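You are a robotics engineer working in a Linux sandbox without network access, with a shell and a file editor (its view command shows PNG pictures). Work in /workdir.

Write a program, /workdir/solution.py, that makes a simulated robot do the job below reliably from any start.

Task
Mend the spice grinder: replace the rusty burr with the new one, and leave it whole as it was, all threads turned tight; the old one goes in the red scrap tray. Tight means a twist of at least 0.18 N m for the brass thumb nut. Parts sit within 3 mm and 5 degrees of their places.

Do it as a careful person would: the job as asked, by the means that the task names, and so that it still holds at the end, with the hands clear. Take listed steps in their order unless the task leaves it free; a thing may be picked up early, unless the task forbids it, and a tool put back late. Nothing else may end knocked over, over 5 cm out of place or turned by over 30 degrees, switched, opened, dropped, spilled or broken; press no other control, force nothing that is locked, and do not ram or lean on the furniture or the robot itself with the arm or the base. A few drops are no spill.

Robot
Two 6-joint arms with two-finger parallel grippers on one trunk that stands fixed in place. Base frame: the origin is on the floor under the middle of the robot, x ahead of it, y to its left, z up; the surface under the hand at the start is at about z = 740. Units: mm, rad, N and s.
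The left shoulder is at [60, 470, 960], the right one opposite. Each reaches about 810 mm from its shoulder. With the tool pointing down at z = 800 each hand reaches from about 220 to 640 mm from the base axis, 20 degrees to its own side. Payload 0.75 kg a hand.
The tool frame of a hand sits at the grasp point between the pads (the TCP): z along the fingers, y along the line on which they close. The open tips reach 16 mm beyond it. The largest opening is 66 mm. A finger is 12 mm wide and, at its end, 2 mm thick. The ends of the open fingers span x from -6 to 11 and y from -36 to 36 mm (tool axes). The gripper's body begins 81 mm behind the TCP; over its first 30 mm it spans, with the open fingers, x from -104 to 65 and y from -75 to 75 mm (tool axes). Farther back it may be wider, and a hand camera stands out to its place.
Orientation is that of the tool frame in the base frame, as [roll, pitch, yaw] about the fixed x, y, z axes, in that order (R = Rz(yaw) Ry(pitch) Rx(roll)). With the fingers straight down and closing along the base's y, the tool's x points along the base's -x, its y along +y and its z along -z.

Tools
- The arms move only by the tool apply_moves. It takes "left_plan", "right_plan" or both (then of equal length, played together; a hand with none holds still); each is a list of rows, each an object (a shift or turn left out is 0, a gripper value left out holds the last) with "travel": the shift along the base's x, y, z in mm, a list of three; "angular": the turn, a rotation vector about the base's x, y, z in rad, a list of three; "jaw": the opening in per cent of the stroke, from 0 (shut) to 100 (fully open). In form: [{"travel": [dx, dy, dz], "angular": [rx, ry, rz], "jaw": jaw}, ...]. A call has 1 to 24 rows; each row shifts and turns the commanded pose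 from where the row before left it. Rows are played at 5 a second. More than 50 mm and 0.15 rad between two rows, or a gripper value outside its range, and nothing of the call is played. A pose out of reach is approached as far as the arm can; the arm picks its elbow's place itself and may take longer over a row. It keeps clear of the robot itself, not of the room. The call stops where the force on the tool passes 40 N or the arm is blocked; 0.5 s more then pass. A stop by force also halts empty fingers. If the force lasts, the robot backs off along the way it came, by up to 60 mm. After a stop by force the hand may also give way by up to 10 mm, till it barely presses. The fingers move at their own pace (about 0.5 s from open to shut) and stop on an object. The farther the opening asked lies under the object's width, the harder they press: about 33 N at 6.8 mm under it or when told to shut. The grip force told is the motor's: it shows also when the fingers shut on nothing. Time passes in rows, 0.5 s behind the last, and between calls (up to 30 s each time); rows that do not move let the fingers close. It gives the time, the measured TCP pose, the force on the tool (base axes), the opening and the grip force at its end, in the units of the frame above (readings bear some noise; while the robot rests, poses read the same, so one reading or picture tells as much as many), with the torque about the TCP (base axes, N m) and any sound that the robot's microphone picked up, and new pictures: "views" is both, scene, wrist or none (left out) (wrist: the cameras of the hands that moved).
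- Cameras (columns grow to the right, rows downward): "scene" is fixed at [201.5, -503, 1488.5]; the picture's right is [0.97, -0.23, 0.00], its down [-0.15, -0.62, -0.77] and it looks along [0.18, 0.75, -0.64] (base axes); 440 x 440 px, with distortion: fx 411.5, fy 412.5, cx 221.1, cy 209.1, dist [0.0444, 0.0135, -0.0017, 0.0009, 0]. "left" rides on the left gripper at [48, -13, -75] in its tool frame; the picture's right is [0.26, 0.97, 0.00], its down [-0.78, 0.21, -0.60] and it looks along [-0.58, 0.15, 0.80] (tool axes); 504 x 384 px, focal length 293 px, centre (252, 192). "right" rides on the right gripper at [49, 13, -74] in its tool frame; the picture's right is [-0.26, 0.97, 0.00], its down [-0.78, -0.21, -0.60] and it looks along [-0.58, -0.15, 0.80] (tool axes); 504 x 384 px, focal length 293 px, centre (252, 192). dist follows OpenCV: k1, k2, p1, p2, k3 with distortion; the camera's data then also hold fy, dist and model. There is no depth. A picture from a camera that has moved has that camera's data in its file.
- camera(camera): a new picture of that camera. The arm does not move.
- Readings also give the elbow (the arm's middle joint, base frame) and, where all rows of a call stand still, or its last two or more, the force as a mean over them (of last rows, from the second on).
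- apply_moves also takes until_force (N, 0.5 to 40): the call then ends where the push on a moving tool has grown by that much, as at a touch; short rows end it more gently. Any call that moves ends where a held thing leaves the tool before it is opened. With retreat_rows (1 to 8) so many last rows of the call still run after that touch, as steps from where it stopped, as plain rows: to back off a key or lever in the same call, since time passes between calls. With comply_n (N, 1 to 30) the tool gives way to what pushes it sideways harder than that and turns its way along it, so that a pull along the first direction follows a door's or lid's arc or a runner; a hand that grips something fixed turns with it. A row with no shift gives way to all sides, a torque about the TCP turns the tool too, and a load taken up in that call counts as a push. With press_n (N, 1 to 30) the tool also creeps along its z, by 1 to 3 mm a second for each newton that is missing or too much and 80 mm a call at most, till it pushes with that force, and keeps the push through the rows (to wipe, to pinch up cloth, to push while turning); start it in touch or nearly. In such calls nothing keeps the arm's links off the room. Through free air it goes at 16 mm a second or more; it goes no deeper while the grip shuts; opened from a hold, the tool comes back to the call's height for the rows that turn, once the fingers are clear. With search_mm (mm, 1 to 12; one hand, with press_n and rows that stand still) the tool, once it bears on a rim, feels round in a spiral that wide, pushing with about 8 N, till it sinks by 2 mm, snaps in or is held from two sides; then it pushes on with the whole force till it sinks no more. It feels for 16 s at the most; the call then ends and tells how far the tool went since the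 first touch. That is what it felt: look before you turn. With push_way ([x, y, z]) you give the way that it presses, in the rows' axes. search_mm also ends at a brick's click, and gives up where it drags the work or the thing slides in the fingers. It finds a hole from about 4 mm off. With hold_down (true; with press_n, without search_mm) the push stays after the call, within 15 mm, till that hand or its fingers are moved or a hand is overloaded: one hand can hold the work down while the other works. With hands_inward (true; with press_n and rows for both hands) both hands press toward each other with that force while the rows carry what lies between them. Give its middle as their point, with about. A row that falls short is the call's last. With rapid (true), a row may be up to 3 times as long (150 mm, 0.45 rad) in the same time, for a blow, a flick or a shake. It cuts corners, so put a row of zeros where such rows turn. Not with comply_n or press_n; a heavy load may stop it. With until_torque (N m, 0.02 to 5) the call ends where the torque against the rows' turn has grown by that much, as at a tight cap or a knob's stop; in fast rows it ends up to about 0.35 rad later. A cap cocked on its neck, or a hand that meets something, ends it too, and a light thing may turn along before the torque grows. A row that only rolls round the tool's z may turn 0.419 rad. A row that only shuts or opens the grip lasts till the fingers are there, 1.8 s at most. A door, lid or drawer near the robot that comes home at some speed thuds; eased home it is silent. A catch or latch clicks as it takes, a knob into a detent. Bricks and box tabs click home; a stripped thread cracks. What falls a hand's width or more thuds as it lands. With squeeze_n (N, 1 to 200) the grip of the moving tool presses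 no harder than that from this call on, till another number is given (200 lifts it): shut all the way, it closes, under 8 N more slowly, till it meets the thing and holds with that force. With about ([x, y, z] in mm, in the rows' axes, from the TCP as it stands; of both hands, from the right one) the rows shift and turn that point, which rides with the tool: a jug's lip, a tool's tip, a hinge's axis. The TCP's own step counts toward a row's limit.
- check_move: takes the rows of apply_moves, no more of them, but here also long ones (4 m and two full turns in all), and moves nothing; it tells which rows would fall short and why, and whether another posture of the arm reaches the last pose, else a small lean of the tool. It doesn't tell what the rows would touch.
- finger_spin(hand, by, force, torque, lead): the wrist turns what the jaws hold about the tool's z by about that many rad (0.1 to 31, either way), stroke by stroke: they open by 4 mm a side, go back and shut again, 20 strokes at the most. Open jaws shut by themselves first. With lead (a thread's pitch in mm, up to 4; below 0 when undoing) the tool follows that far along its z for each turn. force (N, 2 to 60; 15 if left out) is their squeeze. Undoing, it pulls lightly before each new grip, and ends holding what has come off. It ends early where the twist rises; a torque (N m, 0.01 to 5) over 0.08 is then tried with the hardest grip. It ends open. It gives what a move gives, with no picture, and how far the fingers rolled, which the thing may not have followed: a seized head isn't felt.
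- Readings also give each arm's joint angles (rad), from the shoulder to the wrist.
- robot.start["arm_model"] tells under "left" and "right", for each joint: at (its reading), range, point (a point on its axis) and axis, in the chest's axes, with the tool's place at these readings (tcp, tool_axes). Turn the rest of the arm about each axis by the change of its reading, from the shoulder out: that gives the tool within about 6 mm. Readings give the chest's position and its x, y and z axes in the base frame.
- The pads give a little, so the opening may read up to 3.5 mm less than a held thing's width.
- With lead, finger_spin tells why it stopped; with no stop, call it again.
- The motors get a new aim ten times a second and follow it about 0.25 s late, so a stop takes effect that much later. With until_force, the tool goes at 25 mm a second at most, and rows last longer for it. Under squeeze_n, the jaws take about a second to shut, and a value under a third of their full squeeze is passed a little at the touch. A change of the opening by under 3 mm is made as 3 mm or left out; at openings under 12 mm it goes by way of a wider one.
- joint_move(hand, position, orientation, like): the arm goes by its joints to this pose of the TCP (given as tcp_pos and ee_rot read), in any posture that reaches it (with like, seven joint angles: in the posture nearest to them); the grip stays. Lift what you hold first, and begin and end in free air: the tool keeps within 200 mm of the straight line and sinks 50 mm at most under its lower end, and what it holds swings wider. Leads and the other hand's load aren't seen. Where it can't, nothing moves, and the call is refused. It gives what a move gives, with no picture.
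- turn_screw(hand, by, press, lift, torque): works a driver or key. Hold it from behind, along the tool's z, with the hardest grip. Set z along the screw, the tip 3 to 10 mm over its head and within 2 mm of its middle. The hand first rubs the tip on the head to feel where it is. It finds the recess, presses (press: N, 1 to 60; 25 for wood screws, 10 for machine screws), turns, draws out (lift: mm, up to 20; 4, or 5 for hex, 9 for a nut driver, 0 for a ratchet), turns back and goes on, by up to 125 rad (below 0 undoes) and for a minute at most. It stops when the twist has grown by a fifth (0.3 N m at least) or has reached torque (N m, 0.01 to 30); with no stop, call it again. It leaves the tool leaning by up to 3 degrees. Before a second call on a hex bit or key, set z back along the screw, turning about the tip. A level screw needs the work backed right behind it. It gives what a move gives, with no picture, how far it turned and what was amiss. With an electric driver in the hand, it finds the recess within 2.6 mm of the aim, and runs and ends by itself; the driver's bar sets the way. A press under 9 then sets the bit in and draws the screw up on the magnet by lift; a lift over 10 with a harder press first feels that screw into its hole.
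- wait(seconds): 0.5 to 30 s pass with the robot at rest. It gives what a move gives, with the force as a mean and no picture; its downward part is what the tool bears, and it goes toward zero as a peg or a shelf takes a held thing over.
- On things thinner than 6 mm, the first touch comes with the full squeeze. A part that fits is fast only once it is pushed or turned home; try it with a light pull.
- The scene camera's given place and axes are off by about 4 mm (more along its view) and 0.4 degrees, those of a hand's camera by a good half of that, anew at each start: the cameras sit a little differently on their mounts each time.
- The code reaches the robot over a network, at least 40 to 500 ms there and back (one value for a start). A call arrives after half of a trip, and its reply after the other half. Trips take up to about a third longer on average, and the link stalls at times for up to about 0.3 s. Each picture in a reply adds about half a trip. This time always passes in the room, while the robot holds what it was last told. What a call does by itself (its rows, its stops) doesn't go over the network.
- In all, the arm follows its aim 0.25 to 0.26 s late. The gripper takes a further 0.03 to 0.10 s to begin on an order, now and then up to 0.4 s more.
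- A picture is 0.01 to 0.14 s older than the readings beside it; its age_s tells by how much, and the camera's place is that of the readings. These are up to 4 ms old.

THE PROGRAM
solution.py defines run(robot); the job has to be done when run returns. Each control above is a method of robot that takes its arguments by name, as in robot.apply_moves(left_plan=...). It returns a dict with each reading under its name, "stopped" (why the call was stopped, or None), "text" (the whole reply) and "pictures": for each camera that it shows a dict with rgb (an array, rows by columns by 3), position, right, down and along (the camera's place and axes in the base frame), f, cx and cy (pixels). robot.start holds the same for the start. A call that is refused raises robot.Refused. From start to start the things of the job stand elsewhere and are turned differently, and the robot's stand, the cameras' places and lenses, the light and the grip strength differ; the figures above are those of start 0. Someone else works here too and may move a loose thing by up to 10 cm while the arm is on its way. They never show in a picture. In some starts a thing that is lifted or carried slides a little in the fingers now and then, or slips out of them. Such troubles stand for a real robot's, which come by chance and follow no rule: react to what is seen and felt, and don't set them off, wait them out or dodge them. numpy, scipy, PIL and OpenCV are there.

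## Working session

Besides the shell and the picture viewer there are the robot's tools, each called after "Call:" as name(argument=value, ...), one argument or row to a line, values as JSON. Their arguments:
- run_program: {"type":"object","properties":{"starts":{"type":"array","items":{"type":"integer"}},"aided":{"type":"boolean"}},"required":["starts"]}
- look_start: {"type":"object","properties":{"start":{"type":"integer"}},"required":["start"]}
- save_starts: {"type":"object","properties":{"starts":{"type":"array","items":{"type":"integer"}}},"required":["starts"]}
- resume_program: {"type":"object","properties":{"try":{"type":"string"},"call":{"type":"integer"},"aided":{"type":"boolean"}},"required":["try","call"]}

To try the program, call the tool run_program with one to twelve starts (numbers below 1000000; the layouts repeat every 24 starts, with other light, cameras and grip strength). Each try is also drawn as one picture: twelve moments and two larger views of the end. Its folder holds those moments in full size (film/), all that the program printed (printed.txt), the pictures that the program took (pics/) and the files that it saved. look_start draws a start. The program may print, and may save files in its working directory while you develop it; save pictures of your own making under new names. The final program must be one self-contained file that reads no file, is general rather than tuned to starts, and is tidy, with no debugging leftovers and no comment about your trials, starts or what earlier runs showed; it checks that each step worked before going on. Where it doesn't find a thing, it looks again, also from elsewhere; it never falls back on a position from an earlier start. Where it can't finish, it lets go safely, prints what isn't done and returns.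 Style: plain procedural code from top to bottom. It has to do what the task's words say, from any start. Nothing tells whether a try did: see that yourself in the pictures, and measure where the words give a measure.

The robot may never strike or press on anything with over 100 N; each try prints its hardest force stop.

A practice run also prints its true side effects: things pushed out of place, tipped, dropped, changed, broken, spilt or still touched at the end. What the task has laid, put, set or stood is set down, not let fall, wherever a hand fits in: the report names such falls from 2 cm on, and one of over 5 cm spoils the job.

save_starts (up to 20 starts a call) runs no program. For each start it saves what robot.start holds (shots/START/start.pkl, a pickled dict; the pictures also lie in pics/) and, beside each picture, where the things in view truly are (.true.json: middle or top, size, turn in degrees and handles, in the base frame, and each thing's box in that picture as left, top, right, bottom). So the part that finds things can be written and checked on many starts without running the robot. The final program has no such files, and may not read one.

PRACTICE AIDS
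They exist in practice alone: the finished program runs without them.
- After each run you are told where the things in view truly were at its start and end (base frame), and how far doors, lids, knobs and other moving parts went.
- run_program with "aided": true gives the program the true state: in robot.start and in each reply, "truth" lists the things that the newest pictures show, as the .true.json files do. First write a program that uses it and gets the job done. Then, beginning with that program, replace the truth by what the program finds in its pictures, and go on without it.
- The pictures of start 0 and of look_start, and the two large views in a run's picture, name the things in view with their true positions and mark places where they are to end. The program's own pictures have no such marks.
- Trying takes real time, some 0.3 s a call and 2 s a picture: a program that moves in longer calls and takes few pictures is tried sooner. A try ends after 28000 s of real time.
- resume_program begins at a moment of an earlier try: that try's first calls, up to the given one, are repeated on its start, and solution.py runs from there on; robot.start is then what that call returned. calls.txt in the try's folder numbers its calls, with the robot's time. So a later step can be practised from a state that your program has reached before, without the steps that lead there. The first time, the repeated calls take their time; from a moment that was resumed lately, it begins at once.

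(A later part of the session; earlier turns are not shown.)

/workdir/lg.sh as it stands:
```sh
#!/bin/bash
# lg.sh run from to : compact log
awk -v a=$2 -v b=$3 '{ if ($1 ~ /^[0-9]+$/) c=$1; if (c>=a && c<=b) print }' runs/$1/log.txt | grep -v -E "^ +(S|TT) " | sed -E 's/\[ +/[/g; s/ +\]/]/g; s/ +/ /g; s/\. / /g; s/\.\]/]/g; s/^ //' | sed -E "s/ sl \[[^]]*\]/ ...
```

View /tmp/ov.png

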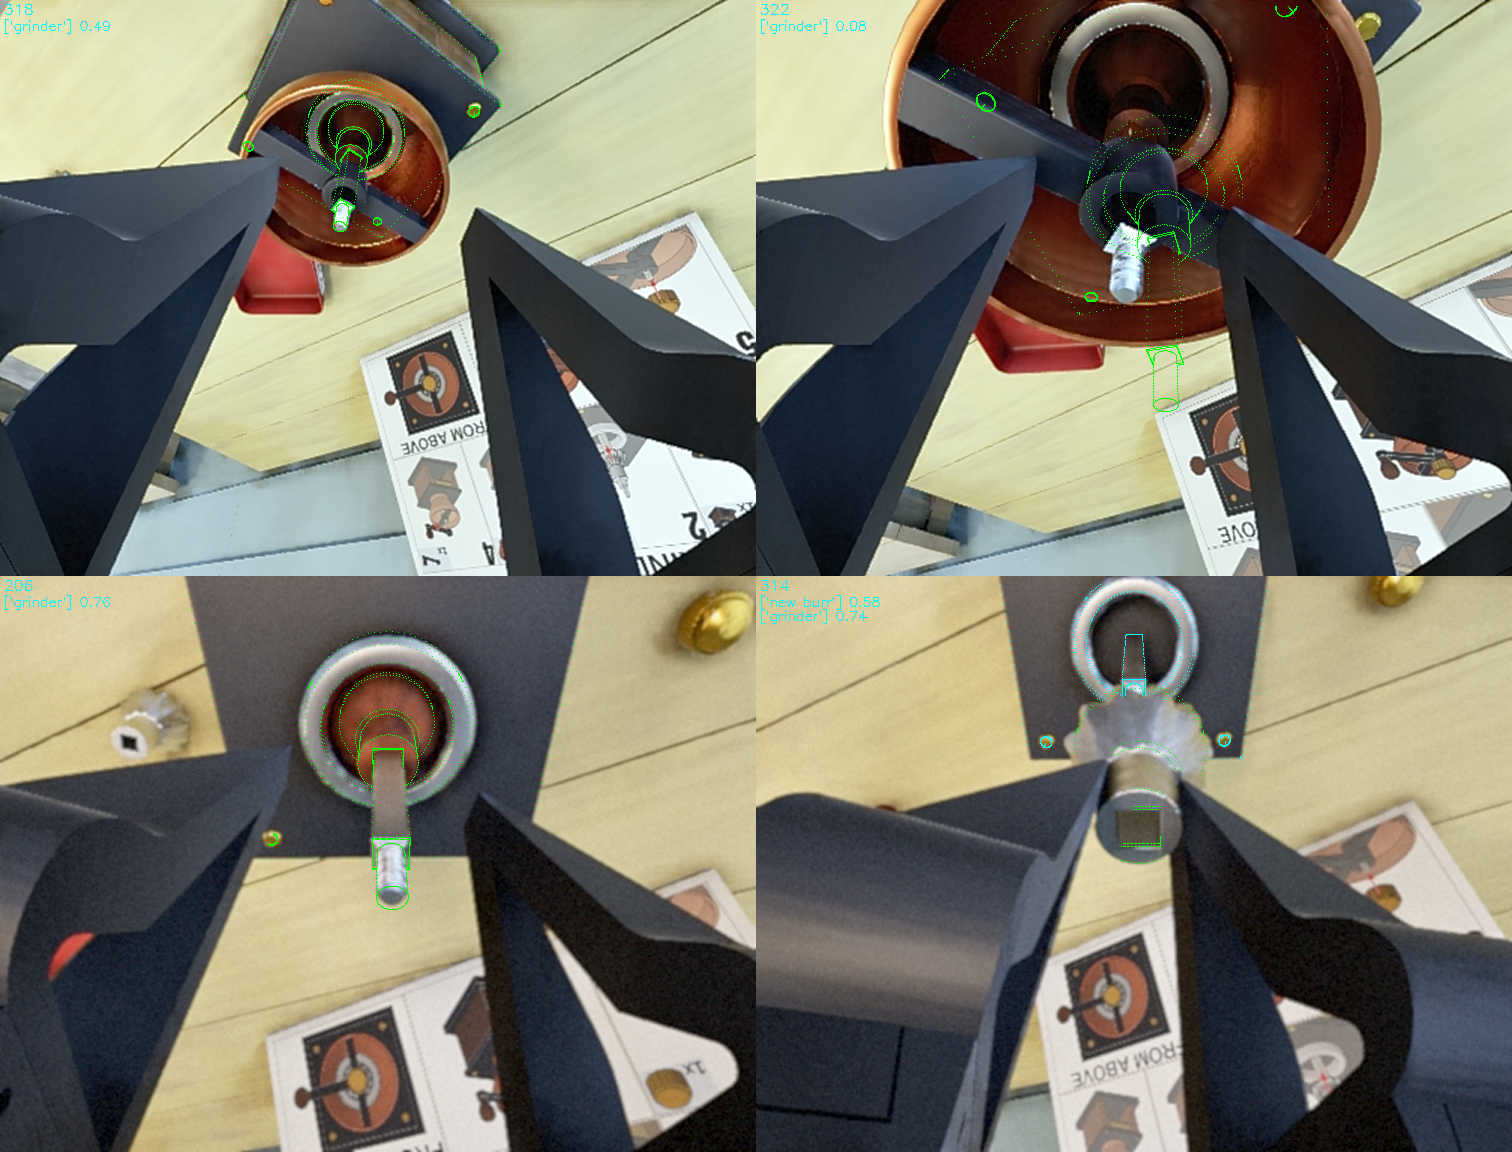

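```bash
cd /workdir && grep "^==" runs/019_start1/log.txt; ./lg.sh 019_start1 188 215 | grep -v -E "nudge|steady" | head -34; echo; ./lg.sh 019_start10 222 238 | grep -v -E "nudge|steady"; grep -E "TT rusty|S rusty" runs/019_start10/log.txt | sed -n 15,22p
```

```text
== bearings: call 69 t 172.2 real 137 cpu 39
== hold thumb nut: call 149 t 325.1 real 298 cpu 44
== put thumb nut: call 160 t 346.4 real 317 cpu 44
== hold crank: call 175 t 369.6 real 333 cpu 45
== put crank: call 188 t 394.3 real 357 cpu 46
== hold hopper: call 204 t 419.4 real 376 cpu 46
== put hopper: call 219 t 449.6 real 400 cpu 47
== exception: call 384 t 747.4 real 648 cpu 90
188 394.3 l set_down/deliver [476.2 397.3 802.9] q5 0.01 w 41.4 F [-1 0.4 -1.2] M [2 0 -1] 
== put crank: call 188 t 394.3 real 357 cpu 46
189 395.9 l set_jaw/reach_for [477.3 397.3 804.4] q5 0.01 w 46.6 F [1 0.1 -1.5] M [-1 1 3] 
190 401.2 l travel/reach_for [419.7 36.6 967.6] q5 1.32 w 46.6 F [-0.4 -0.8 0.2] M [3 1 1] 
fit 192 ['grinder'] share 0.69 moved [-0.3 -0.8 0.2] [0.1 -0 0.9]
193 404.8 l reach_for/deliver [420.8 38.8 936] q5 1.37 w 46.6 F [-0.1 0.4 1] M [0 7 0] 
195 408.3 l reach_for/deliver [422.5 40.8 912.9] q5 1.39 w 46.6 F [-1.1 0.9 0.8] M [1 1 0] 
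fit 197 ['grinder'] share 0.66 moved [-0.2 0 -0.5] [-0 0.1 -0.3]
202 418.2 l set_jaw/close_on [423.3 39.2 913] q5 1.38 w 20.0 F [0.3 -1.9 -0.7] M [-1 -1 4] 
T copper hopper [3.1 0.9 0.4] yaw -0.3 tilt 0 vs 0.1
fit 204 ['hopper'] share 0.85 moved [-0.5 -0.3 -0.4] [-1.9 -1.7 1.5]
== hold hopper: call 204 t 419.4 real 376 cpu 46
205 423.0 l draw_off/deliver [423.1 41.2 944] q5 1.36 w 5.2 F [0 2.8 -13.2] M [-24 -20 5] rel [-2.1 -0 131] [-0.4 0.6 0.6]
206 424.5 l draw_off/deliver [423.1 40.5 949.6] q5 1.34 w 5.5 F [-0.5 1.4 -20.7] M [-15 -8 -1] rel [-1.7 -0.5 136.6] [-0.5 0.8 0]
STOP 207 stopped in row 2 (left hand): the held thing left the tool; the commanded pose is now the measured one
207 426.4 l draw_off/deliver [423 39.4 965] q5 1.35 w 0.0 F [-2.5 3.4 -0.9] M [-5 -1 0] rel [0.7 0.9 152] [1 -0.4 -0.2]
208 429.8 l draw_off/deliver [422.2 38.4 1023.1] q5 1.28 w 0.0 F [-1.4 3 -0.9] M [-2 -4 5] rel [2.6 -1.1 210.1] [0.4 -1.3 -0.3]
T copper hopper [2.6 1.5 -109.6] yaw -0.0 tilt 0 vs 1.3
fit 210 ['hopper'] share 0.22 moved [-0.8 0 -3.5] [3.2 6.6 2.5]
211 437.1 l travel/set_down [466.7 533 864.2] q5 -0.04 w 0.0 F [1.3 0.9 1.2] M [-2 2 -4] 
T copper hopper [-41.2 -492.6 50.6] yaw 11.3 tilt 0 vs 2.2
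fit 213 ['hopper'] share 0.13 moved [4 -0.1 -1.2] [3.2 0.1 -8.8]
214 440.9 l set_down/deliver [474.7 534.1 826.8] q5 -0.01 w 0.0 F [0.6 1.3 0.9] M [-4 3 -2] 
215 443.3 l lower/set_down [474.4 533 807.7] q5 -0.01 w 0.0 F [-0.4 0.5 0.5] M [-1 3 0] 

222 370.9 l travel/set_down [316.3 -49.2 818.3] q5 -0.06 w 17.0 F [-3.2 4.9 -0.7] M [2 -1 4] 
T rusty burr [-1.4 -0.8 0.7] yaw 0.8 tilt 2 vs 0.7
fit 224 ['rusty burr'] share 0.79 moved [1.9 -0.1 -1.4] [-0.5 2.3 -1]
225 373.6 l set_down/deliver [332.4 -46.8 785] q5 -0.08 w 17.0 F [-2.7 4.8 -0.2] M [1 3 -2] 
226 374.6 l settle/set_down [326.5 -51.3 785.7] q5 -0.07 w 17.0 F [-2.2 4.4 -0.2] M [-3 -5 1] 
227 376.4 l lower/set_down [326.2 -53.2 773.2] q5 -0.07 w 17.0 F [0.7 -0.7 4.5] M [18 3 -3] 
228 377.5 l lower/set_down [326.1 -53.6 772.7] q5 -0.07 w 17.0 F [0.8 -1 7.9] M [5 10 0] 
229 378.5 l lower/set_down [326.2 -53.6 772.7] q5 -0.07 w 17.0 F [0.6 -2.2 11.2] M [18 -1 3] 
230 379.7 l set_jaw/let_go [323.5 -50 761.2] q5 -0.07 w 38.0 F [1.8 -1.5 0.1] M [5 3 3] 
231 381.4 l set_down/deliver [323 -50 808.3] q5 -0.07 w 38.0 F [2.9 -5.1 -0.4] M [0 2 1] 
== put rusty burr: call 231 t 381.4 real 373 cpu 37
232 388.3 l travel/use [367.7 477.7 1150.9] q5 -0.09 w 38.0 F [-1.3 -0.4 -1.7] M [-1 -3 -2] 
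233 389.5 r set_jaw/reach_for [355.7 -470.2 1133.1] q5 0.01 w 44.0 F [0.7 -0.9 0.3] M [-3 6 -4] 
234 394.3 r travel/reach_for [323.9 -49.9 818] q5 0.01 w 44.0 F [-0.6 -0.4 0.7] M [0 -4 0] 
fit 236 ['rusty burr'] share 0.00 moved [0 0 0] [0 0 0]
fit 236 ['rusty burr'] share 0.00 moved [0 0 0] [0 0 0]
237 400.2 r travel/use [356.7 -470.2 1136.6] q5 0.02 w 44.0 F [-1.6 0 -1.5] M [4 0 0] 
238 404.1 l travel/survey [229.9 66.5 1084.7] q5 -0.04 w 38.0 F [1.6 -2.5 0.7] M [3 -2 3] 
      S rusty burr hand [418.2 193.5 840.1] yaw -111.5 tilt 0.1
       TT rusty burr [417.0, 193.0, 858.0] -111.0 0 [840.0, 876.0]
      S rusty burr table [325.6 -52.3 740. ] yaw -137.9 tilt 0.0
       TT rusty burr [325.0, -53.0, 758.0] -138.0 0 [740.0, 776.0]
      S rusty burr hand [ 288.5 -111.   744.2] yaw -51.2 tilt 0.7
       TT rusty burr [290.0, -109.0, 758.0] -142.0 0 [740.0, 776.0]
      S rusty burr tray [ 521.  -121.1  744.9] yaw -61.0 tilt 0.0
       TT rusty burr [522.0, -120.0, 762.0] -151.0 0 [744.0, 780.0]
```

```bash
cd /workdir && ls && wc -l src/*.py && cat src/a_geo.py src/b_parts.py
```

```text
__pycache__
dev
lg.sh
mont.py
off.py
ov.py
ov0.py
pics
runs
shots
solution.py
src
start0
tbl.py
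   209 src/a_geo.py
    84 src/b_parts.py
   184 src/c_arm.py
   163 src/d_see.py
    89 src/e_plan.py
   271 src/f_find.py
   157 src/g_hand.py
    90 src/h_shaft.py
  1247 src/lib.py
     3 src/x1.py
    29 src/x2.py
    24 src/x3.py
    97 src/z_dev.py
  2647 total
"""Mend the spice grinder: take it apart, swap the burr and build it up again.

Things are found by matching solid models of them to the hand cameras' pictures. The grinder
also serves as the gauge that tells how far each arm's joints lie from their readings.
Poses are 4 x 4 matrices in the base frame; units are mm, rad and N.
"""
import re
from itertools import product
from types import SimpleNamespace

import cv2
import numpy as np
from scipy.ndimage import gaussian_filter1d
from scipy.spatial import ConvexHull
from scipy.spatial.transform import Rotation

TABLE = 740.0           # height of the table top
WRIST = 200.0           # the wrist's centre lies this far behind the TCP
REACH = 597.0           # and is kept within this distance of the shoulder
STROKE = 66.0           # widest opening of the fingers
PAD = (2.5, 0, 7.5)     # the point of the tool at which the pads best hold a part
STUD_TOP = 196.0        # heights on the grinder: the end of the threaded stud,
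SHOULDER = 182.0        # and the end of the square shaft below it
JOINTS = [0, 1, 3, 4, 5, 6]                                 # the readings that are real joints
FRICTION = np.array([6, 11, 10.5, 8, 1.5, 5.5]) * 1e-3      # how far each joint trails its aim
GRID = np.stack(np.meshgrid(np.arange(100, 860, 5.0), np.arange(-800, 800, 5.0), [TABLE],
                            indexing="ij"), -1)[:, :, 0]    # the spots of the table that are mapped


class Trouble(Exception):
    """A step did not work out; the text says what is amiss."""


# ---------------------------------------------------------------- poses and fitting

inv = np.linalg.inv
norm = np.linalg.norm


def frame(place=(0, 0, 0), turn=(0, 0, 0)):
    pose = np.eye(4)
    pose[:3, :3] = cv2.Rodrigues(np.array(turn, float))[0]
    pose[:3, 3] = place
    return pose


def upright(place, yaw):
    return frame(place, (0, 0, yaw))


QUARTERS = [upright((0, 0, 0), quarter * np.pi / 2) for quarter in range(4)]


def pointing_down(place, yaw, pitch=0.0):
    """A tool pose whose fingers point down, swung by pitch toward the bearing yaw."""
    return upright(place, yaw) @ frame(turn=(0, np.pi - pitch, 0))


def raised(pose, height):
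    return frame((0, 0, height)) @ pose


def turned_about(point, turn):
    return frame(point, turn) @ frame(-np.asarray(point))


def carry(pose, points):
    return np.asarray(points, float) @ pose[:3, :3].T + pose[:3, 3]


def gap(start, goal):
    """The shift and the turn, in base axes, that lead from one pose to another."""
    turn = Rotation.from_matrix(goal[:3, :3] @ start[:3, :3].T).as_rotvec()
    return np.r_[goal[:3, 3] - start[:3, 3], turn]


def shifted(pose, step):
    """The pose that such a shift and turn lead to."""
    return frame(step[:3]) @ turned_about(pose[:3, 3], step[3:]) @ pose


def yaw_of(pose):
    return np.arctan2(pose[1, 0], pose[0, 0])


def tilt_of(pose):
    return np.arccos(min(1.0, pose[2, 2]))


def angle_about(axis, start, goal):
    return np.arctan2(axis @ np.cross(start, goal), start @ goal - (start @ axis) * (goal @ axis))


def refine(misses, values, spread, scale, weight):
    """Robust least squares; the values are expected within their spread of zero."""
    for _ in range(4):
        miss = misses(values)
        slope = np.array([misses(values + step) - miss for step in np.diag(spread * 1e-3)]) * 1e3
        weighted = slope * weight / (1 + (miss / scale) ** 2)
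        values = values - spread * np.linalg.solve(weighted @ slope.T + np.eye(len(values)),
                                                   weighted @ miss + values / spread)
    return values


# ---------------------------------------------------------------- solid models

PALETTE = {
    "table": (185, 165, 90), "iron": (35, 35, 40), "brass": (170, 130, 30),
    "copper": (120, 45, 15), "rim": (190, 135, 85), "bowl": (60, 14, 6), "knob": (100, 55, 35),
    "steel": (165, 168, 175), "mirror": (160, 148, 95), "rust": (105, 48, 28),
    "red": (140, 20, 20), "black": (10, 10, 12),
}
COLOURS = np.array(list(PALETTE.values()), np.float32)


def lathe(paint, profile, at=(0, 0)):
    """A surface turned about an upright axis, from (radius, height) pairs."""
    return SimpleNamespace(paint=list(PALETTE).index(paint), faces=None,
                           profile=np.array(profile, float), centre=np.array([*at, 0.0]))


def block(paint, corners):
    """A convex solid with eight corners, listed as by itertools.product."""
    corners = np.array(corners, float)
    faces = np.unique(ConvexHull(corners).equations.round(7), axis=0)
    return SimpleNamespace(paint=list(PALETTE).index(paint), faces=faces, corners=corners)


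def box(paint, xs, ys, zs):
    return block(paint, list(product(xs, ys, zs)))


def pillar(paint, half, low, high):
    return box(paint, (-half, half), (-half, half), (low, high))


def first_hit(solid, origin, rays):
    """How far along each ray the solid is met; infinite where it is missed."""
    if solid.faces is not None:
        along = rays @ solid.faces[:, :3].T
        depth = -(solid.faces[:, :3] @ origin + solid.faces[:, 3]) / along
        enter = np.where(along < 0, depth, -np.inf).max(1)
        leave = np.where(along >= 0, depth, np.inf).min(1)
        return np.where((0 < enter) & (enter < leave), enter, np.inf)
    (x, y, z), (dx, dy, dz) = origin - solid.centre, rays.T
    best = np.full(len(rays), np.inf)
    for (r0, z0), (r1, z1) in zip(solid.profile, solid.profile[1:]):
        if z0 == z1:
            depth = (z0 - z) / dz
            radius = np.hypot(x + depth * dx, y + depth * dy)
            hits = [(depth, (radius - r0) * (radius - r1) <= 0)]
        else:
            flare = (r1 - r0) / (z1 - z0)
            radius = r0 + flare * (z - z0)
            a = dx * dx + dy * dy - (flare * dz) ** 2
            b = x * dx + y * dy - radius * flare * dz
            root = np.sqrt(b * b - a * (x * x + y * y - radius * radius))
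            hits = [(depth, (z + depth * dz - z0) * (z + depth * dz - z1) <= 0)
                    for depth in ((-b - root) / a, (-b + root) / a)]
        for depth, inside in hits:
            best = np.where(inside & (0 < depth) & (depth < best), depth, best)
    return best


def cast(eye, scene, rays):
    """Depth and paint met by rays from a camera; the scene is a list of (solids, pose)."""
    depth, paint = np.full(len(rays), np.inf), np.zeros(len(rays), int)
    for solids, pose in scene:
        local = inv(pose) @ eye
        turned = rays @ local[:3, :3].T
        for solid in solids:
            with np.errstate(all="ignore"):
                hit = first_hit(solid, local[:3, 3], turned)
            paint[hit < depth] = solid.paint
            depth = np.minimum(depth, hit)
    return depth, paint


def outline(eye, scene):
    """Points on all edges and silhouettes of a scene, each with a neighbour along its line."""
    steps = (np.arange(32)[:, None] + 0.5) / 32
    angles = np.arange(96) * np.pi / 48
    pairs = []
    for solids, pose in scene:
        for solid in solids:
            if solid.faces is not None:
                lines = [solid.corners[[a, a + b]] for a in range(8) for b in (1, 2, 4)
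                         if not a & b]
            else:
                lines = []
                x, y, z = carry(inv(pose), eye[:3, 3]) - solid.centre
                for (r0, z0), (r1, z1) in zip(solid.profile, solid.profile[1:]):
                    if z0 != z1:
                        ratio = (r0 + (r1 - r0) / (z1 - z0) * (z - z0)) / max(np.hypot(x, y), 1e-6)
                        sides = np.arctan2(y, x) + np.arccos(np.clip(ratio, -1, 1)) * np.r_[-1, 1]
                        lines += list(np.stack([ring(r0, z0, sides), ring(r1, z1, sides)], 1)
                                      + solid.centre)
                pairs += [carry(pose, solid.centre + [ring(r, h, angles), ring(r, h, angles + 0.01)])
                          for r, h in solid.profile if r > 0]
            pairs += [carry(pose, [a + steps * (b - a), a + (steps + 0.01) * (b - a)])
                      for a, b in lines]
    return np.concatenate(pairs, 1)


def ring(radius, height, angles):
    return np.column_stack([radius * np.cos(angles), radius * np.sin(angles),
                            np.full(len(angles), height)])


# ---------------------------------------------------------------- the things of the job

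def thing(name, solids, low, high, **more):
    """A thing whose origin is the middle of its foot; low and high bound it."""
    return SimpleNamespace(name=name, solids=solids, low=np.array(low, float),
                           high=np.array(high, float), pose=None, place="table", **more)


def burr(name, body, top, tint):
    solids = [lathe(body, [(17, 0), (17, 3), (10.5, 18), (9, 18), (9, 36)]),
              lathe(top, [(9, 36), (0, 36)]), pillar("black", 4.5, 35, 36.05)]
    return thing(name, solids, (-18, -18, 0), (18, 18, 36), tint=tint, seat=100, folds=4,
                 pad=PAD, grip_height=28, grip_width=18, grip_yaws=range(0, 360, 15), bore=0)


def make_things():
    """Each part has its seat's height on the shaft, its symmetry and its place to be gripped."""
    screws = [lathe("brass", [(3.1, 100), (3.1, 100.8), (0, 102)], at)
              for at in product((-50.3, 50.3), repeat=2)]
    base = thing("grinder", screws + [
        pillar("iron", 70, 0, 14), pillar("iron", 57, 14, 91), pillar("iron", 61.5, 91, 100),
        lathe("iron", [(29.5, 100), (29.5, 110)]),
        lathe("steel", [(29.5, 110), (28, 111.3), (22.8, 111.3), (22.8, 108)]),
        pillar("iron", 4, 100, SHOULDER - 0.5), pillar("steel", 4, SHOULDER - 0.5, SHOULDER),
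        lathe("steel", [(3, SHOULDER), (3, STUD_TOP), (0, STUD_TOP)]),
    ], (-70, -70, 0), (70, 70, 100), tint="copper", folds=1)
    hopper = thing("hopper", [
        lathe("iron", [(34, 0), (34, 12), (31, 12)]),
        lathe("copper", [(33, 12), (43.4, 32), (52.9, 51), (52.9, 67.3)]),
        lathe("rim", [(52.9, 67.3), (50.1, 67.3)]),
        lathe("bowl", [(50.1, 67.3), (50.1, 51), (40.6, 32), (30, 12), (30, 0)]),
        box("iron", (-5.8, 5.8), (-49, 49), (65, 67.5)),
        lathe("iron", [(11, 57), (11, 72), (0, 72)]),
    ], (-53, -53, 0), (53, 53, 72), tint="copper", seat=100, folds=2,
        pad=PAD, grip_height=66, grip_width=20, grip_yaws=(90, 270), bore=57)
    crank = thing("crank", [
        lathe("iron", [(11.4, 0), (11.4, 12), (0, 12)]),
        box("iron", (0, 85), (-5.7, 5.7), (6.5, 10)),
        lathe("iron", [(9, 6.5), (9, 14), (0, 14)], (85, 0)),
        lathe("knob", [(6, 14), (9, 22), (12.5, 29), (13, 33), (11, 38), (6, 41.3), (0, 42)],
              (85, 0)),
    ], (-12, -13, 0), (98, 13, 42), tint="iron", seat=172, folds=1,
        pad=PAD, grip_height=10.5, grip_width=22, grip_yaws=(0, 180), bore=0)
    nut = thing("thumb nut", [
        lathe("knob", [(13.4, 0), (13.4, 14)]),
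        lathe("brass", [(13.4, 14), (11, 15.5), (9, 18.5), (5, 20.5), (0, 21)]),
    ], (-14, -14, 0), (14, 14, 21), tint="brass", seat=184, folds=24,
        pad=(0, 0, 7.5), grip_height=11, grip_width=26, grip_yaws=range(0, 360, 30), bore=0)
    tray = thing("scrap tray", [box("red", (-64, 64), (-49, 49), (0, 30))],
                 (-65, -50, 0), (65, 50, 30), tint="red", folds=2)
    old = burr("rusty burr", "rust", "rust", "copper")
    new = burr("new burr", "mirror", "steel", "steel")
    for part in (old, hopper, crank, nut):
        part.place = "grinder"
    return SimpleNamespace(base=base, hopper=hopper, crank=crank, nut=nut, tray=tray,
                           old=old, new=new, things=[base, old, new, hopper, crank, nut, tray],
                           main=None, bare=np.zeros(GRID.shape[:2], np.uint8),
                           room=np.full(GRID.shape[:2], 200.0))


def grinder(job):
    """The base and the parts that are on it."""
    return [job.base] + [part for part in job.things if part.place == "grinder"]


def scene_of(things):
    return [(item.solids, item.pose) for item in things if item.pose is not None]


def moved(scene, motion):
    return [(solids, motion @ pose) for solids, pose in scene]


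def finger_corners(width, side, sections):
    """Corners of a finger between cross-sections (z, x range, y range outside the pad)."""
    return [(x, side * (width / 2 + y), z) for z, xs, ys in sections for y in ys for x in xs]


FINGER_TIP = (16.4, (-1.5, 8.4), (0.1, 1.8))
FINGER = (FINGER_TIP, (-45, (-22.8, 21), (5.8, 27.9)))
FINGER_COVERS = ((FINGER_TIP, (-62, (-28.7, 24.5), (7, 35))),
                 ((-24, (0, 24), (0, 32)), (-40, (0, 30), (0, 36)), (-58, (-20, 30), (4, 36))))
```

```bash
cd /workdir && cat src/c_arm.py src/d_see.py
```

```text
# ---------------------------------------------------------------- the arms

def make_arm(robot, name):
    start, model = robot.start, robot.start["arm_model"][name]
    chest, end = np.eye(4), np.eye(4)
    chest[:3, :3], chest[:3, 3] = np.transpose(start["chest axes"]), start["chest position"]
    end[:3, :3] = Rotation.from_matrix(np.transpose(model["tool_axes"])).as_matrix()
    end[:3, 3] = model["tcp"]
    axes = np.array(model["axis"])[JOINTS] @ chest[:3, :3].T
    arm = SimpleNamespace(
        robot=robot, name=name, side=1 if name == "left" else -1,
        at=np.array(model["at"])[JOINTS], limits=np.array(model["range"])[JOINTS],
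        axes=axes / norm(axes, axis=1)[:, None], end=chest @ end,
        points=carry(chest, np.array(model["point"])[JOINTS]),
        offsets=np.zeros(6), mount=np.zeros(6), slack=np.zeros(6), held=None, grip=None)
    take_readings(arm, start)
    picture, camera = start["pictures"][name], np.eye(4)
    camera[:3, :3] = Rotation.from_matrix(
        np.column_stack([picture["right"], picture["down"], picture["along"]])).as_matrix()
    camera[:3, 3] = picture["position"]
    arm.camera = inv(arm.read) @ camera
    reset_aim(arm)
    return arm


def reset_aim(arm):
    """Command the pose that is read, so that the commanded pose is known from here on."""
    arm.aim = arm.read
    take_readings(arm, arm.robot.joint_move(
        hand=arm.name, position=arm.aim[:3, 3].tolist(),
        orientation=Rotation.from_matrix(arm.aim[:3, :3]).as_euler("xyz").tolist()))


def take_readings(arm, reply):
    key = arm.name + "_"
    turn = Rotation.from_euler("xyz", reply[key + "ee_rot"]).as_rotvec()
    arm.read = frame(reply[key + "tcp_pos"], turn)
    arm.angles = np.array(reply[key + "joint angles"])[JOINTS]
    arm.force, arm.moment = np.array(reply[key + "wrist_force"]), np.array(reply[key + "moment"])
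    arm.width, arm.stopped = reply[key + "width"], reply.get("stopped")
    if arm.held:
        arm.held.pose = tool(arm) @ arm.grip


def forward(arm, angles, joints=6):
    """The tool's pose at these joint angles."""
    pose = np.eye(4)
    for j in range(joints):
        pose = pose @ turned_about(arm.points[j], arm.axes[j] * (angles[j] - arm.at[j]))
    return pose @ arm.end


def tool(arm, moment=None):
    """Where the tool truly is, or was in a picture: the readings with the joints' offsets."""
    moment = moment or arm
    return forward(arm, moment.angles + arm.offsets) @ inv(forward(arm, moment.angles)) @ moment.read


def stretch(arm, pose):
    return norm(carry(pose, (0, 0, -WRIST)) - arm.points[1])


def solve(arm, pose):
    """Joint angles for a tool pose, with the elbow up and the wrist bent down."""
    shoulder, elbow = arm.points[1], arm.points[2]
    upper, fore = elbow - shoulder, carry(arm.end, (0, 0, -WRIST)) - elbow
    bend = (stretch(arm, pose) ** 2 - upper @ upper - fore @ fore) / (2 * norm(upper) * norm(fore))
    bent = angle_about(arm.axes[2], upper, fore)
    angles = arm.at.copy()
    angles[2] += np.sign(bent) * np.arccos(np.clip(bend, -1, 1)) - bent
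    for j, column in ((0, None), (1, None), (3, 2), (4, 2), (5, 0)):
        now = forward(arm, angles)
        axis = (forward(arm, angles, j) @ inv(arm.end))[:3, :3] @ arm.axes[j]
        start, goal = (carry(p, (0, 0, -WRIST)) - shoulder if column is None else p[:3, column]
                       for p in (now, pose))
        angles[j] += angle_about(axis, start, goal)
    return (angles + np.pi) % (2 * np.pi) - np.pi


def reachable(arm, pose):
    if not 230 < stretch(arm, pose) <= REACH:
        return False
    angles = solve(arm, pose) - arm.offsets
    inside = (arm.limits[:, 0] + 0.12 < angles) & (angles < arm.limits[:, 1] - 0.12)
    return inside.all() and abs(angles[3]) < 1.2 and angles[4] > 0.3


def bearing(arm, point):
    return np.arctan2(point[1] - arm.points[1][1], point[0] - arm.points[1][0])


def within_reach(arm, pose):
    """The pose, leaned toward the shoulder about the held part's foot as far as reach demands."""
    pivot = (pose @ arm.grip if arm.held else pose)[:3, 3]
    way = bearing(arm, pivot)
    lean = turned_about(pivot, 0.005 * np.array([np.sin(way), -np.cos(way), 0]))
    for _ in range(120):
        if stretch(arm, pose) <= REACH + 2:
            break
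        pose = lean @ pose
    return pose


def lag_of(arm):
    """How far gravity and friction keep each joint from its aim."""
    return solve(arm, arm.aim) - solve(arm, arm.read)


def play(arm, aims, jaw=None, **options):
    """Lead the commanded pose through the aims, a row each, and note where it is left."""
    for first in range(0, len(aims), 24):
        path, lag = [arm.aim] + aims[first:first + 24], lag_of(arm)
        rows = [{"travel": step[:3].round(4).tolist(), "angular": step[3:].round(6).tolist(),
                 **({} if jaw is None else {"jaw": jaw})} for step in map(gap, path, path[1:])]
        take_readings(arm, arm.robot.apply_moves(**{arm.name + "_plan": rows}, **options))
        arm.aim = path[-1]
        if arm.stopped or "press_n" in options:
            kept = "measured" not in (arm.stopped or "")
            arm.aim, arm.slack = forward(arm, solve(arm, arm.read) + kept * lag), np.zeros(6)
            break


def set_jaw(arm, width, **options):
    play(arm, [arm.aim] * 2, min(100.0, 100 * width / STROKE), **options)


def course(arm, start, goal, step):
    """Joint angles along a straight line, the tool turning the way its joints allow."""
    first, last = solve(arm, start), solve(arm, goal)
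    turn = max(abs(last - first).max(), norm(gap(start, goal)[3:]))
    count = int(max(2, np.ceil(norm(goal[:3, 3] - start[:3, 3]) / step), np.ceil(turn / 0.1)))
    angles = []
    for share in np.arange(1, count + 1) / count:
        pose = forward(arm, first + share * (last - first))
        pose[:3, 3] = start[:3, 3] + share * (goal[:3, 3] - start[:3, 3])
        angles.append(solve(arm, within_reach(arm, pose)))
    return angles


def move(arm, *goals, step=40, **options):
    """Go through poses, aiming each joint ahead by part of what friction holds it back."""
    start, sag, aims = tool(arm), lag_of(arm) - arm.slack, [arm.aim]
    before = solve(arm, start)
    for goal in goals:
        goal = within_reach(arm, goal)
        for angles in course(arm, start, goal, step):
            ahead = 0.7 * FRICTION * np.sign(angles - before)
            arm.slack = arm.slack + 0.4 * (abs(angles - before) > 1e-3) * (ahead - arm.slack)
            aims += between(aims[-1], forward(arm, angles - arm.offsets + sag + arm.slack))
            before = angles
        start = goal
    play(arm, aims[1:], **options)


def between(start, goal, least=1):
    """Poses from one to another, no farther apart than a row may go."""
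    step = gap(start, goal)
    count = max(least, int(max(norm(step[:3]) / 49, norm(step[3:]) / 0.145)) + 1)
    return [shifted(start, step * row / count) for row in range(1, count + 1)]


def nudge(arm, step, **options):
    """A small shift and turn, with part of the friction taken up in joints that reverse."""
    now, lag, slack = tool(arm), lag_of(arm), arm.slack
    wanted = solve(arm, shifted(now, step)) - solve(arm, now)
    turning = abs(wanted) > np.array([1, 1, 1, 2, 1, 3]) * 0.7e-3
    ahead = wanted + 0.3 * turning * (FRICTION * np.sign(wanted) - slack)
    play(arm, between(arm.aim, forward(arm, solve(arm, arm.aim) + ahead), 3), **options)
    arm.slack = np.clip(slack + lag_of(arm) - lag, -FRICTION, FRICTION)


def settle(arm, goal, tolerance=0.8, tries=5):
    """Bring the tool onto a pose in free air, minding its height less than the rest."""
    goal = within_reach(arm, goal)
    for _ in range(tries):
        error = gap(tool(arm), goal)
        if norm(error * (1, 1, 0.4, 50, 50, 25)) < tolerance:
            break
        if norm(error[:3]) > 6 or norm(error[3:]) > 0.05:
            move(arm, goal, step=10)
        else:
            nudge(arm, 0.7 * error)


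# ---------------------------------------------------------------- pictures

def look(arm):
    picture = arm.robot.camera(camera=arm.name)["pictures"][arm.name]
    return view_of(arm, picture)


def view_of(arm, picture):
    view = SimpleNamespace(arm=arm, angles=arm.angles, read=arm.read, width=arm.width,
                           rgb=np.array(picture["rgb"], np.float32)[..., :3], focal=picture["f"],
                           centre=np.array([picture["cx"], picture["cy"]]) - 0.5)
    view.size = np.array(view.rgb.shape[1::-1])
    place_camera(view)
    return view


def camera_on(arm):
    return frame(arm.mount[:3], arm.mount[3:]) @ arm.camera


def place_camera(view):
    """Set the camera's pose, and mask what the fingers hide, by the arm's present calibration."""
    view.eye = camera_on(view.arm)
    covered = np.zeros(view.rgb.shape[:2], np.uint8)
    for side, sections in product((-1, 1), FINGER_COVERS):
        corners = pixels(view, finger_corners(view.width, side, sections))
        cv2.fillConvexPoly(covered, cv2.convexHull(corners.round().astype(np.int32)), 1)
    view.mask = cv2.dilate(covered, np.ones((9, 9))) > 0
    view.eye = tool(view.arm, view) @ view.eye


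def pixels(view, points):
    local = carry(inv(view.eye), points)
    return view.focal * local[..., :2] / np.maximum(local[..., 2:], 1e-3) + view.centre


def rays(view, spots):
    flat = (np.asarray(spots, float) - view.centre) / view.focal
    return np.concatenate([flat, np.ones(flat.shape[:-1] + (1,))], -1)


def on_level(view, spot, height):
    """The point at a given height that a pixel shows."""
    way = view.eye[:3, :3] @ rays(view, spot)
    return view.eye[:3, 3] + way * (height - view.eye[2, 3]) / min(way[2], -0.05)


def in_sight(view, spots):
    """Which pixels lie in the picture and are not hidden by the fingers."""
    inside = ((spots > 4) & (spots < view.size - 5)).all(-1)
    column, row = np.where(inside[..., None], spots, 0).round().astype(int).T
    return inside & ~view.mask[row, column].T


def find_edges(view, scene, others, reach):
    """Look across each visible edge of a scene's model for the step in colour it should make."""
    points, beside = outline(view.eye, scene)
    spots = pixels(view, points)
    along = pixels(view, beside) - spots
    along /= norm(along, axis=1)[:, None] + 1e-12
    across = along[:, ::-1] * (-1, 1)
    depth = carry(inv(view.eye), points)[:, 2]
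    keep = np.flatnonzero(in_sight(view, spots))

    offsets = np.array([-2, -0.25, 0.25, 2])[:, None, None]
    probes = rays(view, spots[keep] + offsets * across[keep]).reshape(-1, 3)
    met, paint = (a.reshape(4, -1) for a in cast(view.eye, scene + others, probes))
    step = COLOURS[paint[2]] - COLOURS[paint[1]]
    plain = np.flatnonzero((norm(step, axis=1) > 40) & (abs(met[1:3].min(0) - depth[keep]) < 7)
                           & (paint[0] == paint[1]) & (paint[2] == paint[3]))
    plain = plain[np.unique(spots[keep[plain]] // 3, axis=0, return_index=True)[1]]
    if len(plain) < 8:
        return None
    keep, step = keep[plain], step[plain]
    points, spots, along, across = points[keep], spots[keep], along[keep], across[keep]

    shifts = np.arange(-reach - 2, reach + 2.1, 0.5)
    profile = 0
    for aside in (-1, 0, 1):
        grid = (spots + aside * along)[:, None] + shifts[:, None] * across[:, None]
        colours = cv2.remap(view.rgb, grid.astype(np.float32), None, cv2.INTER_LINEAR,
                            borderMode=cv2.BORDER_REPLICATE)
        profile = profile + (colours * step[:, None]).sum(2) / (3 * norm(step, axis=1)[:, None])
    slope = 2 * gaussian_filter1d(profile, 1.4, axis=1, order=1, mode="nearest")
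    before, middle, after, shifts = slope[:, :-2], slope[:, 1:-1], slope[:, 2:], shifts[1:-1]
    peaks = (middle >= before) & (middle > after) & (abs(shifts) <= reach)
    merit = np.where(peaks, middle * np.exp(-0.5 * (shifts / reach) ** 2), 0)
    best = np.arange(len(merit)), merit.argmax(1)
    curve = np.minimum(before - 2 * middle + after, -1e-6)
    shift = (shifts + 0.25 * (before - after) / curve)[best]
    shift += 0.3 * np.sign(step.sum(1))         # blur moves an edge toward its darker side
    found = (merit[best] > 0) & (middle[best] > np.maximum(3, 0.06 * norm(step, axis=1)))
    if found.sum() < 8:
        return None
    return SimpleNamespace(points=points[found], across=across[found], sought=len(found),
                           spots=(spots + shift[:, None] * across)[found])


def misses(view, edges, motion):
    """By how many pixels the model's edges, moved so, miss those found in the picture."""
    return ((pixels(view, carry(motion, edges.points)) - edges.spots) * edges.across).sum(1)


def fit(view, scene, others, pivot, spread, reaches=(8, 5, 3, 2)):
    """The motion that lays a scene on the picture, and the share of its edges that then agree.

    The spread bounds the shift along, and the turn about, the axes of the pivot's frame.
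    """
    def motion(values):
        return pivot @ frame(values[:3], values[3:]) @ inv(pivot)

    values = np.zeros(6)
    zoom = np.clip(0.6 * view.focal / carry(inv(view.eye), pivot[:3, 3])[2], 1, 2)
    for reach in zoom * np.array(reaches):
        edges = find_edges(view, moved(scene, motion(values)), others, reach)
        if not edges:
            return np.eye(4), 0.0
        edges.points = carry(inv(motion(values)), edges.points)
        values = refine(lambda v: misses(view, edges, motion(v)), values, np.array(spread, float),
                        reach / 4, 70 / len(edges.points))
    agreeing = abs(misses(view, edges, motion(values))) < 1.2 * zoom
    return motion(values), agreeing.sum() / edges.sought


def match(view, scene, middle, span):
    """Slide a drawing of a scene over the picture by up to span pixels.

    Gives the level shift of its middle that fits best, and the correlation there.
    """
    spots = pixels(view, outline(view.eye, scene)[0])
    low = np.maximum(spots.min(0) - 10, -span)
    high = np.minimum(spots.max(0) + 10, view.size + span)
    if (high - low < 10).any():
        return np.eye(4), 0.0
    grain = int((high - low).max() // 80) + 1
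    low, high, span = (low // grain).astype(int), (high // grain).astype(int), int(span / grain) + 1
    grid = np.stack(np.meshgrid(*map(np.arange, low, high)), -1)
    depth, paint = cast(view.eye, scene, rays(view, (grid.reshape(-1, 2) + 0.5) * grain - 0.5))
    drawing = cv2.GaussianBlur(COLOURS[paint].reshape(*grid.shape[:2], 3), (3, 3), 0)
    zone = np.isfinite(depth).reshape(grid.shape[:2]).astype(np.float32)
    zone = cv2.dilate(zone, np.ones((7, 7)))[..., None] * np.ones(3, np.float32)

    width, height = view.size // grain
    both = np.dstack([view.rgb, ~view.mask])[:height * grain, :width * grain].astype(np.float32)
    both = cv2.resize(both, (width, height), interpolation=cv2.INTER_AREA)
    both = np.pad(both, ((3 * span,) * 2, (3 * span,) * 2, (0, 0)))
    both = both[low[1] + 2 * span:high[1] + 4 * span, low[0] + 2 * span:high[0] + 4 * span]
    seen = both[..., 3:] * np.ones(3, np.float32)
    picture, drawing = both[..., :3] - COLOURS[0] * 0.7, drawing - COLOURS[0] * 0.7

    def total(image, kernel):
        return cv2.matchTemplate(image * seen, kernel * zone, cv2.TM_CCORR).astype(float)

    count = total(1, 1) + 1
    ours, theirs = total(picture, 1), total(1, drawing)
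    spreads = (total(picture ** 2, 1) - ours ** 2 / count) * (total(1, drawing ** 2) - theirs ** 2 / count)
    score = (total(picture, drawing) - ours * theirs / count) / np.sqrt(np.maximum(spreads, 1e6))
    score *= np.clip(count / count.max(), 0, 1) ** 0.3
    best = np.unravel_index(score.argmax(), score.shape)
    spot = pixels(view, middle) + grain * (np.array(best[::-1]) - span)
    return frame(on_level(view, spot, middle[2]) - middle), score[best]
```

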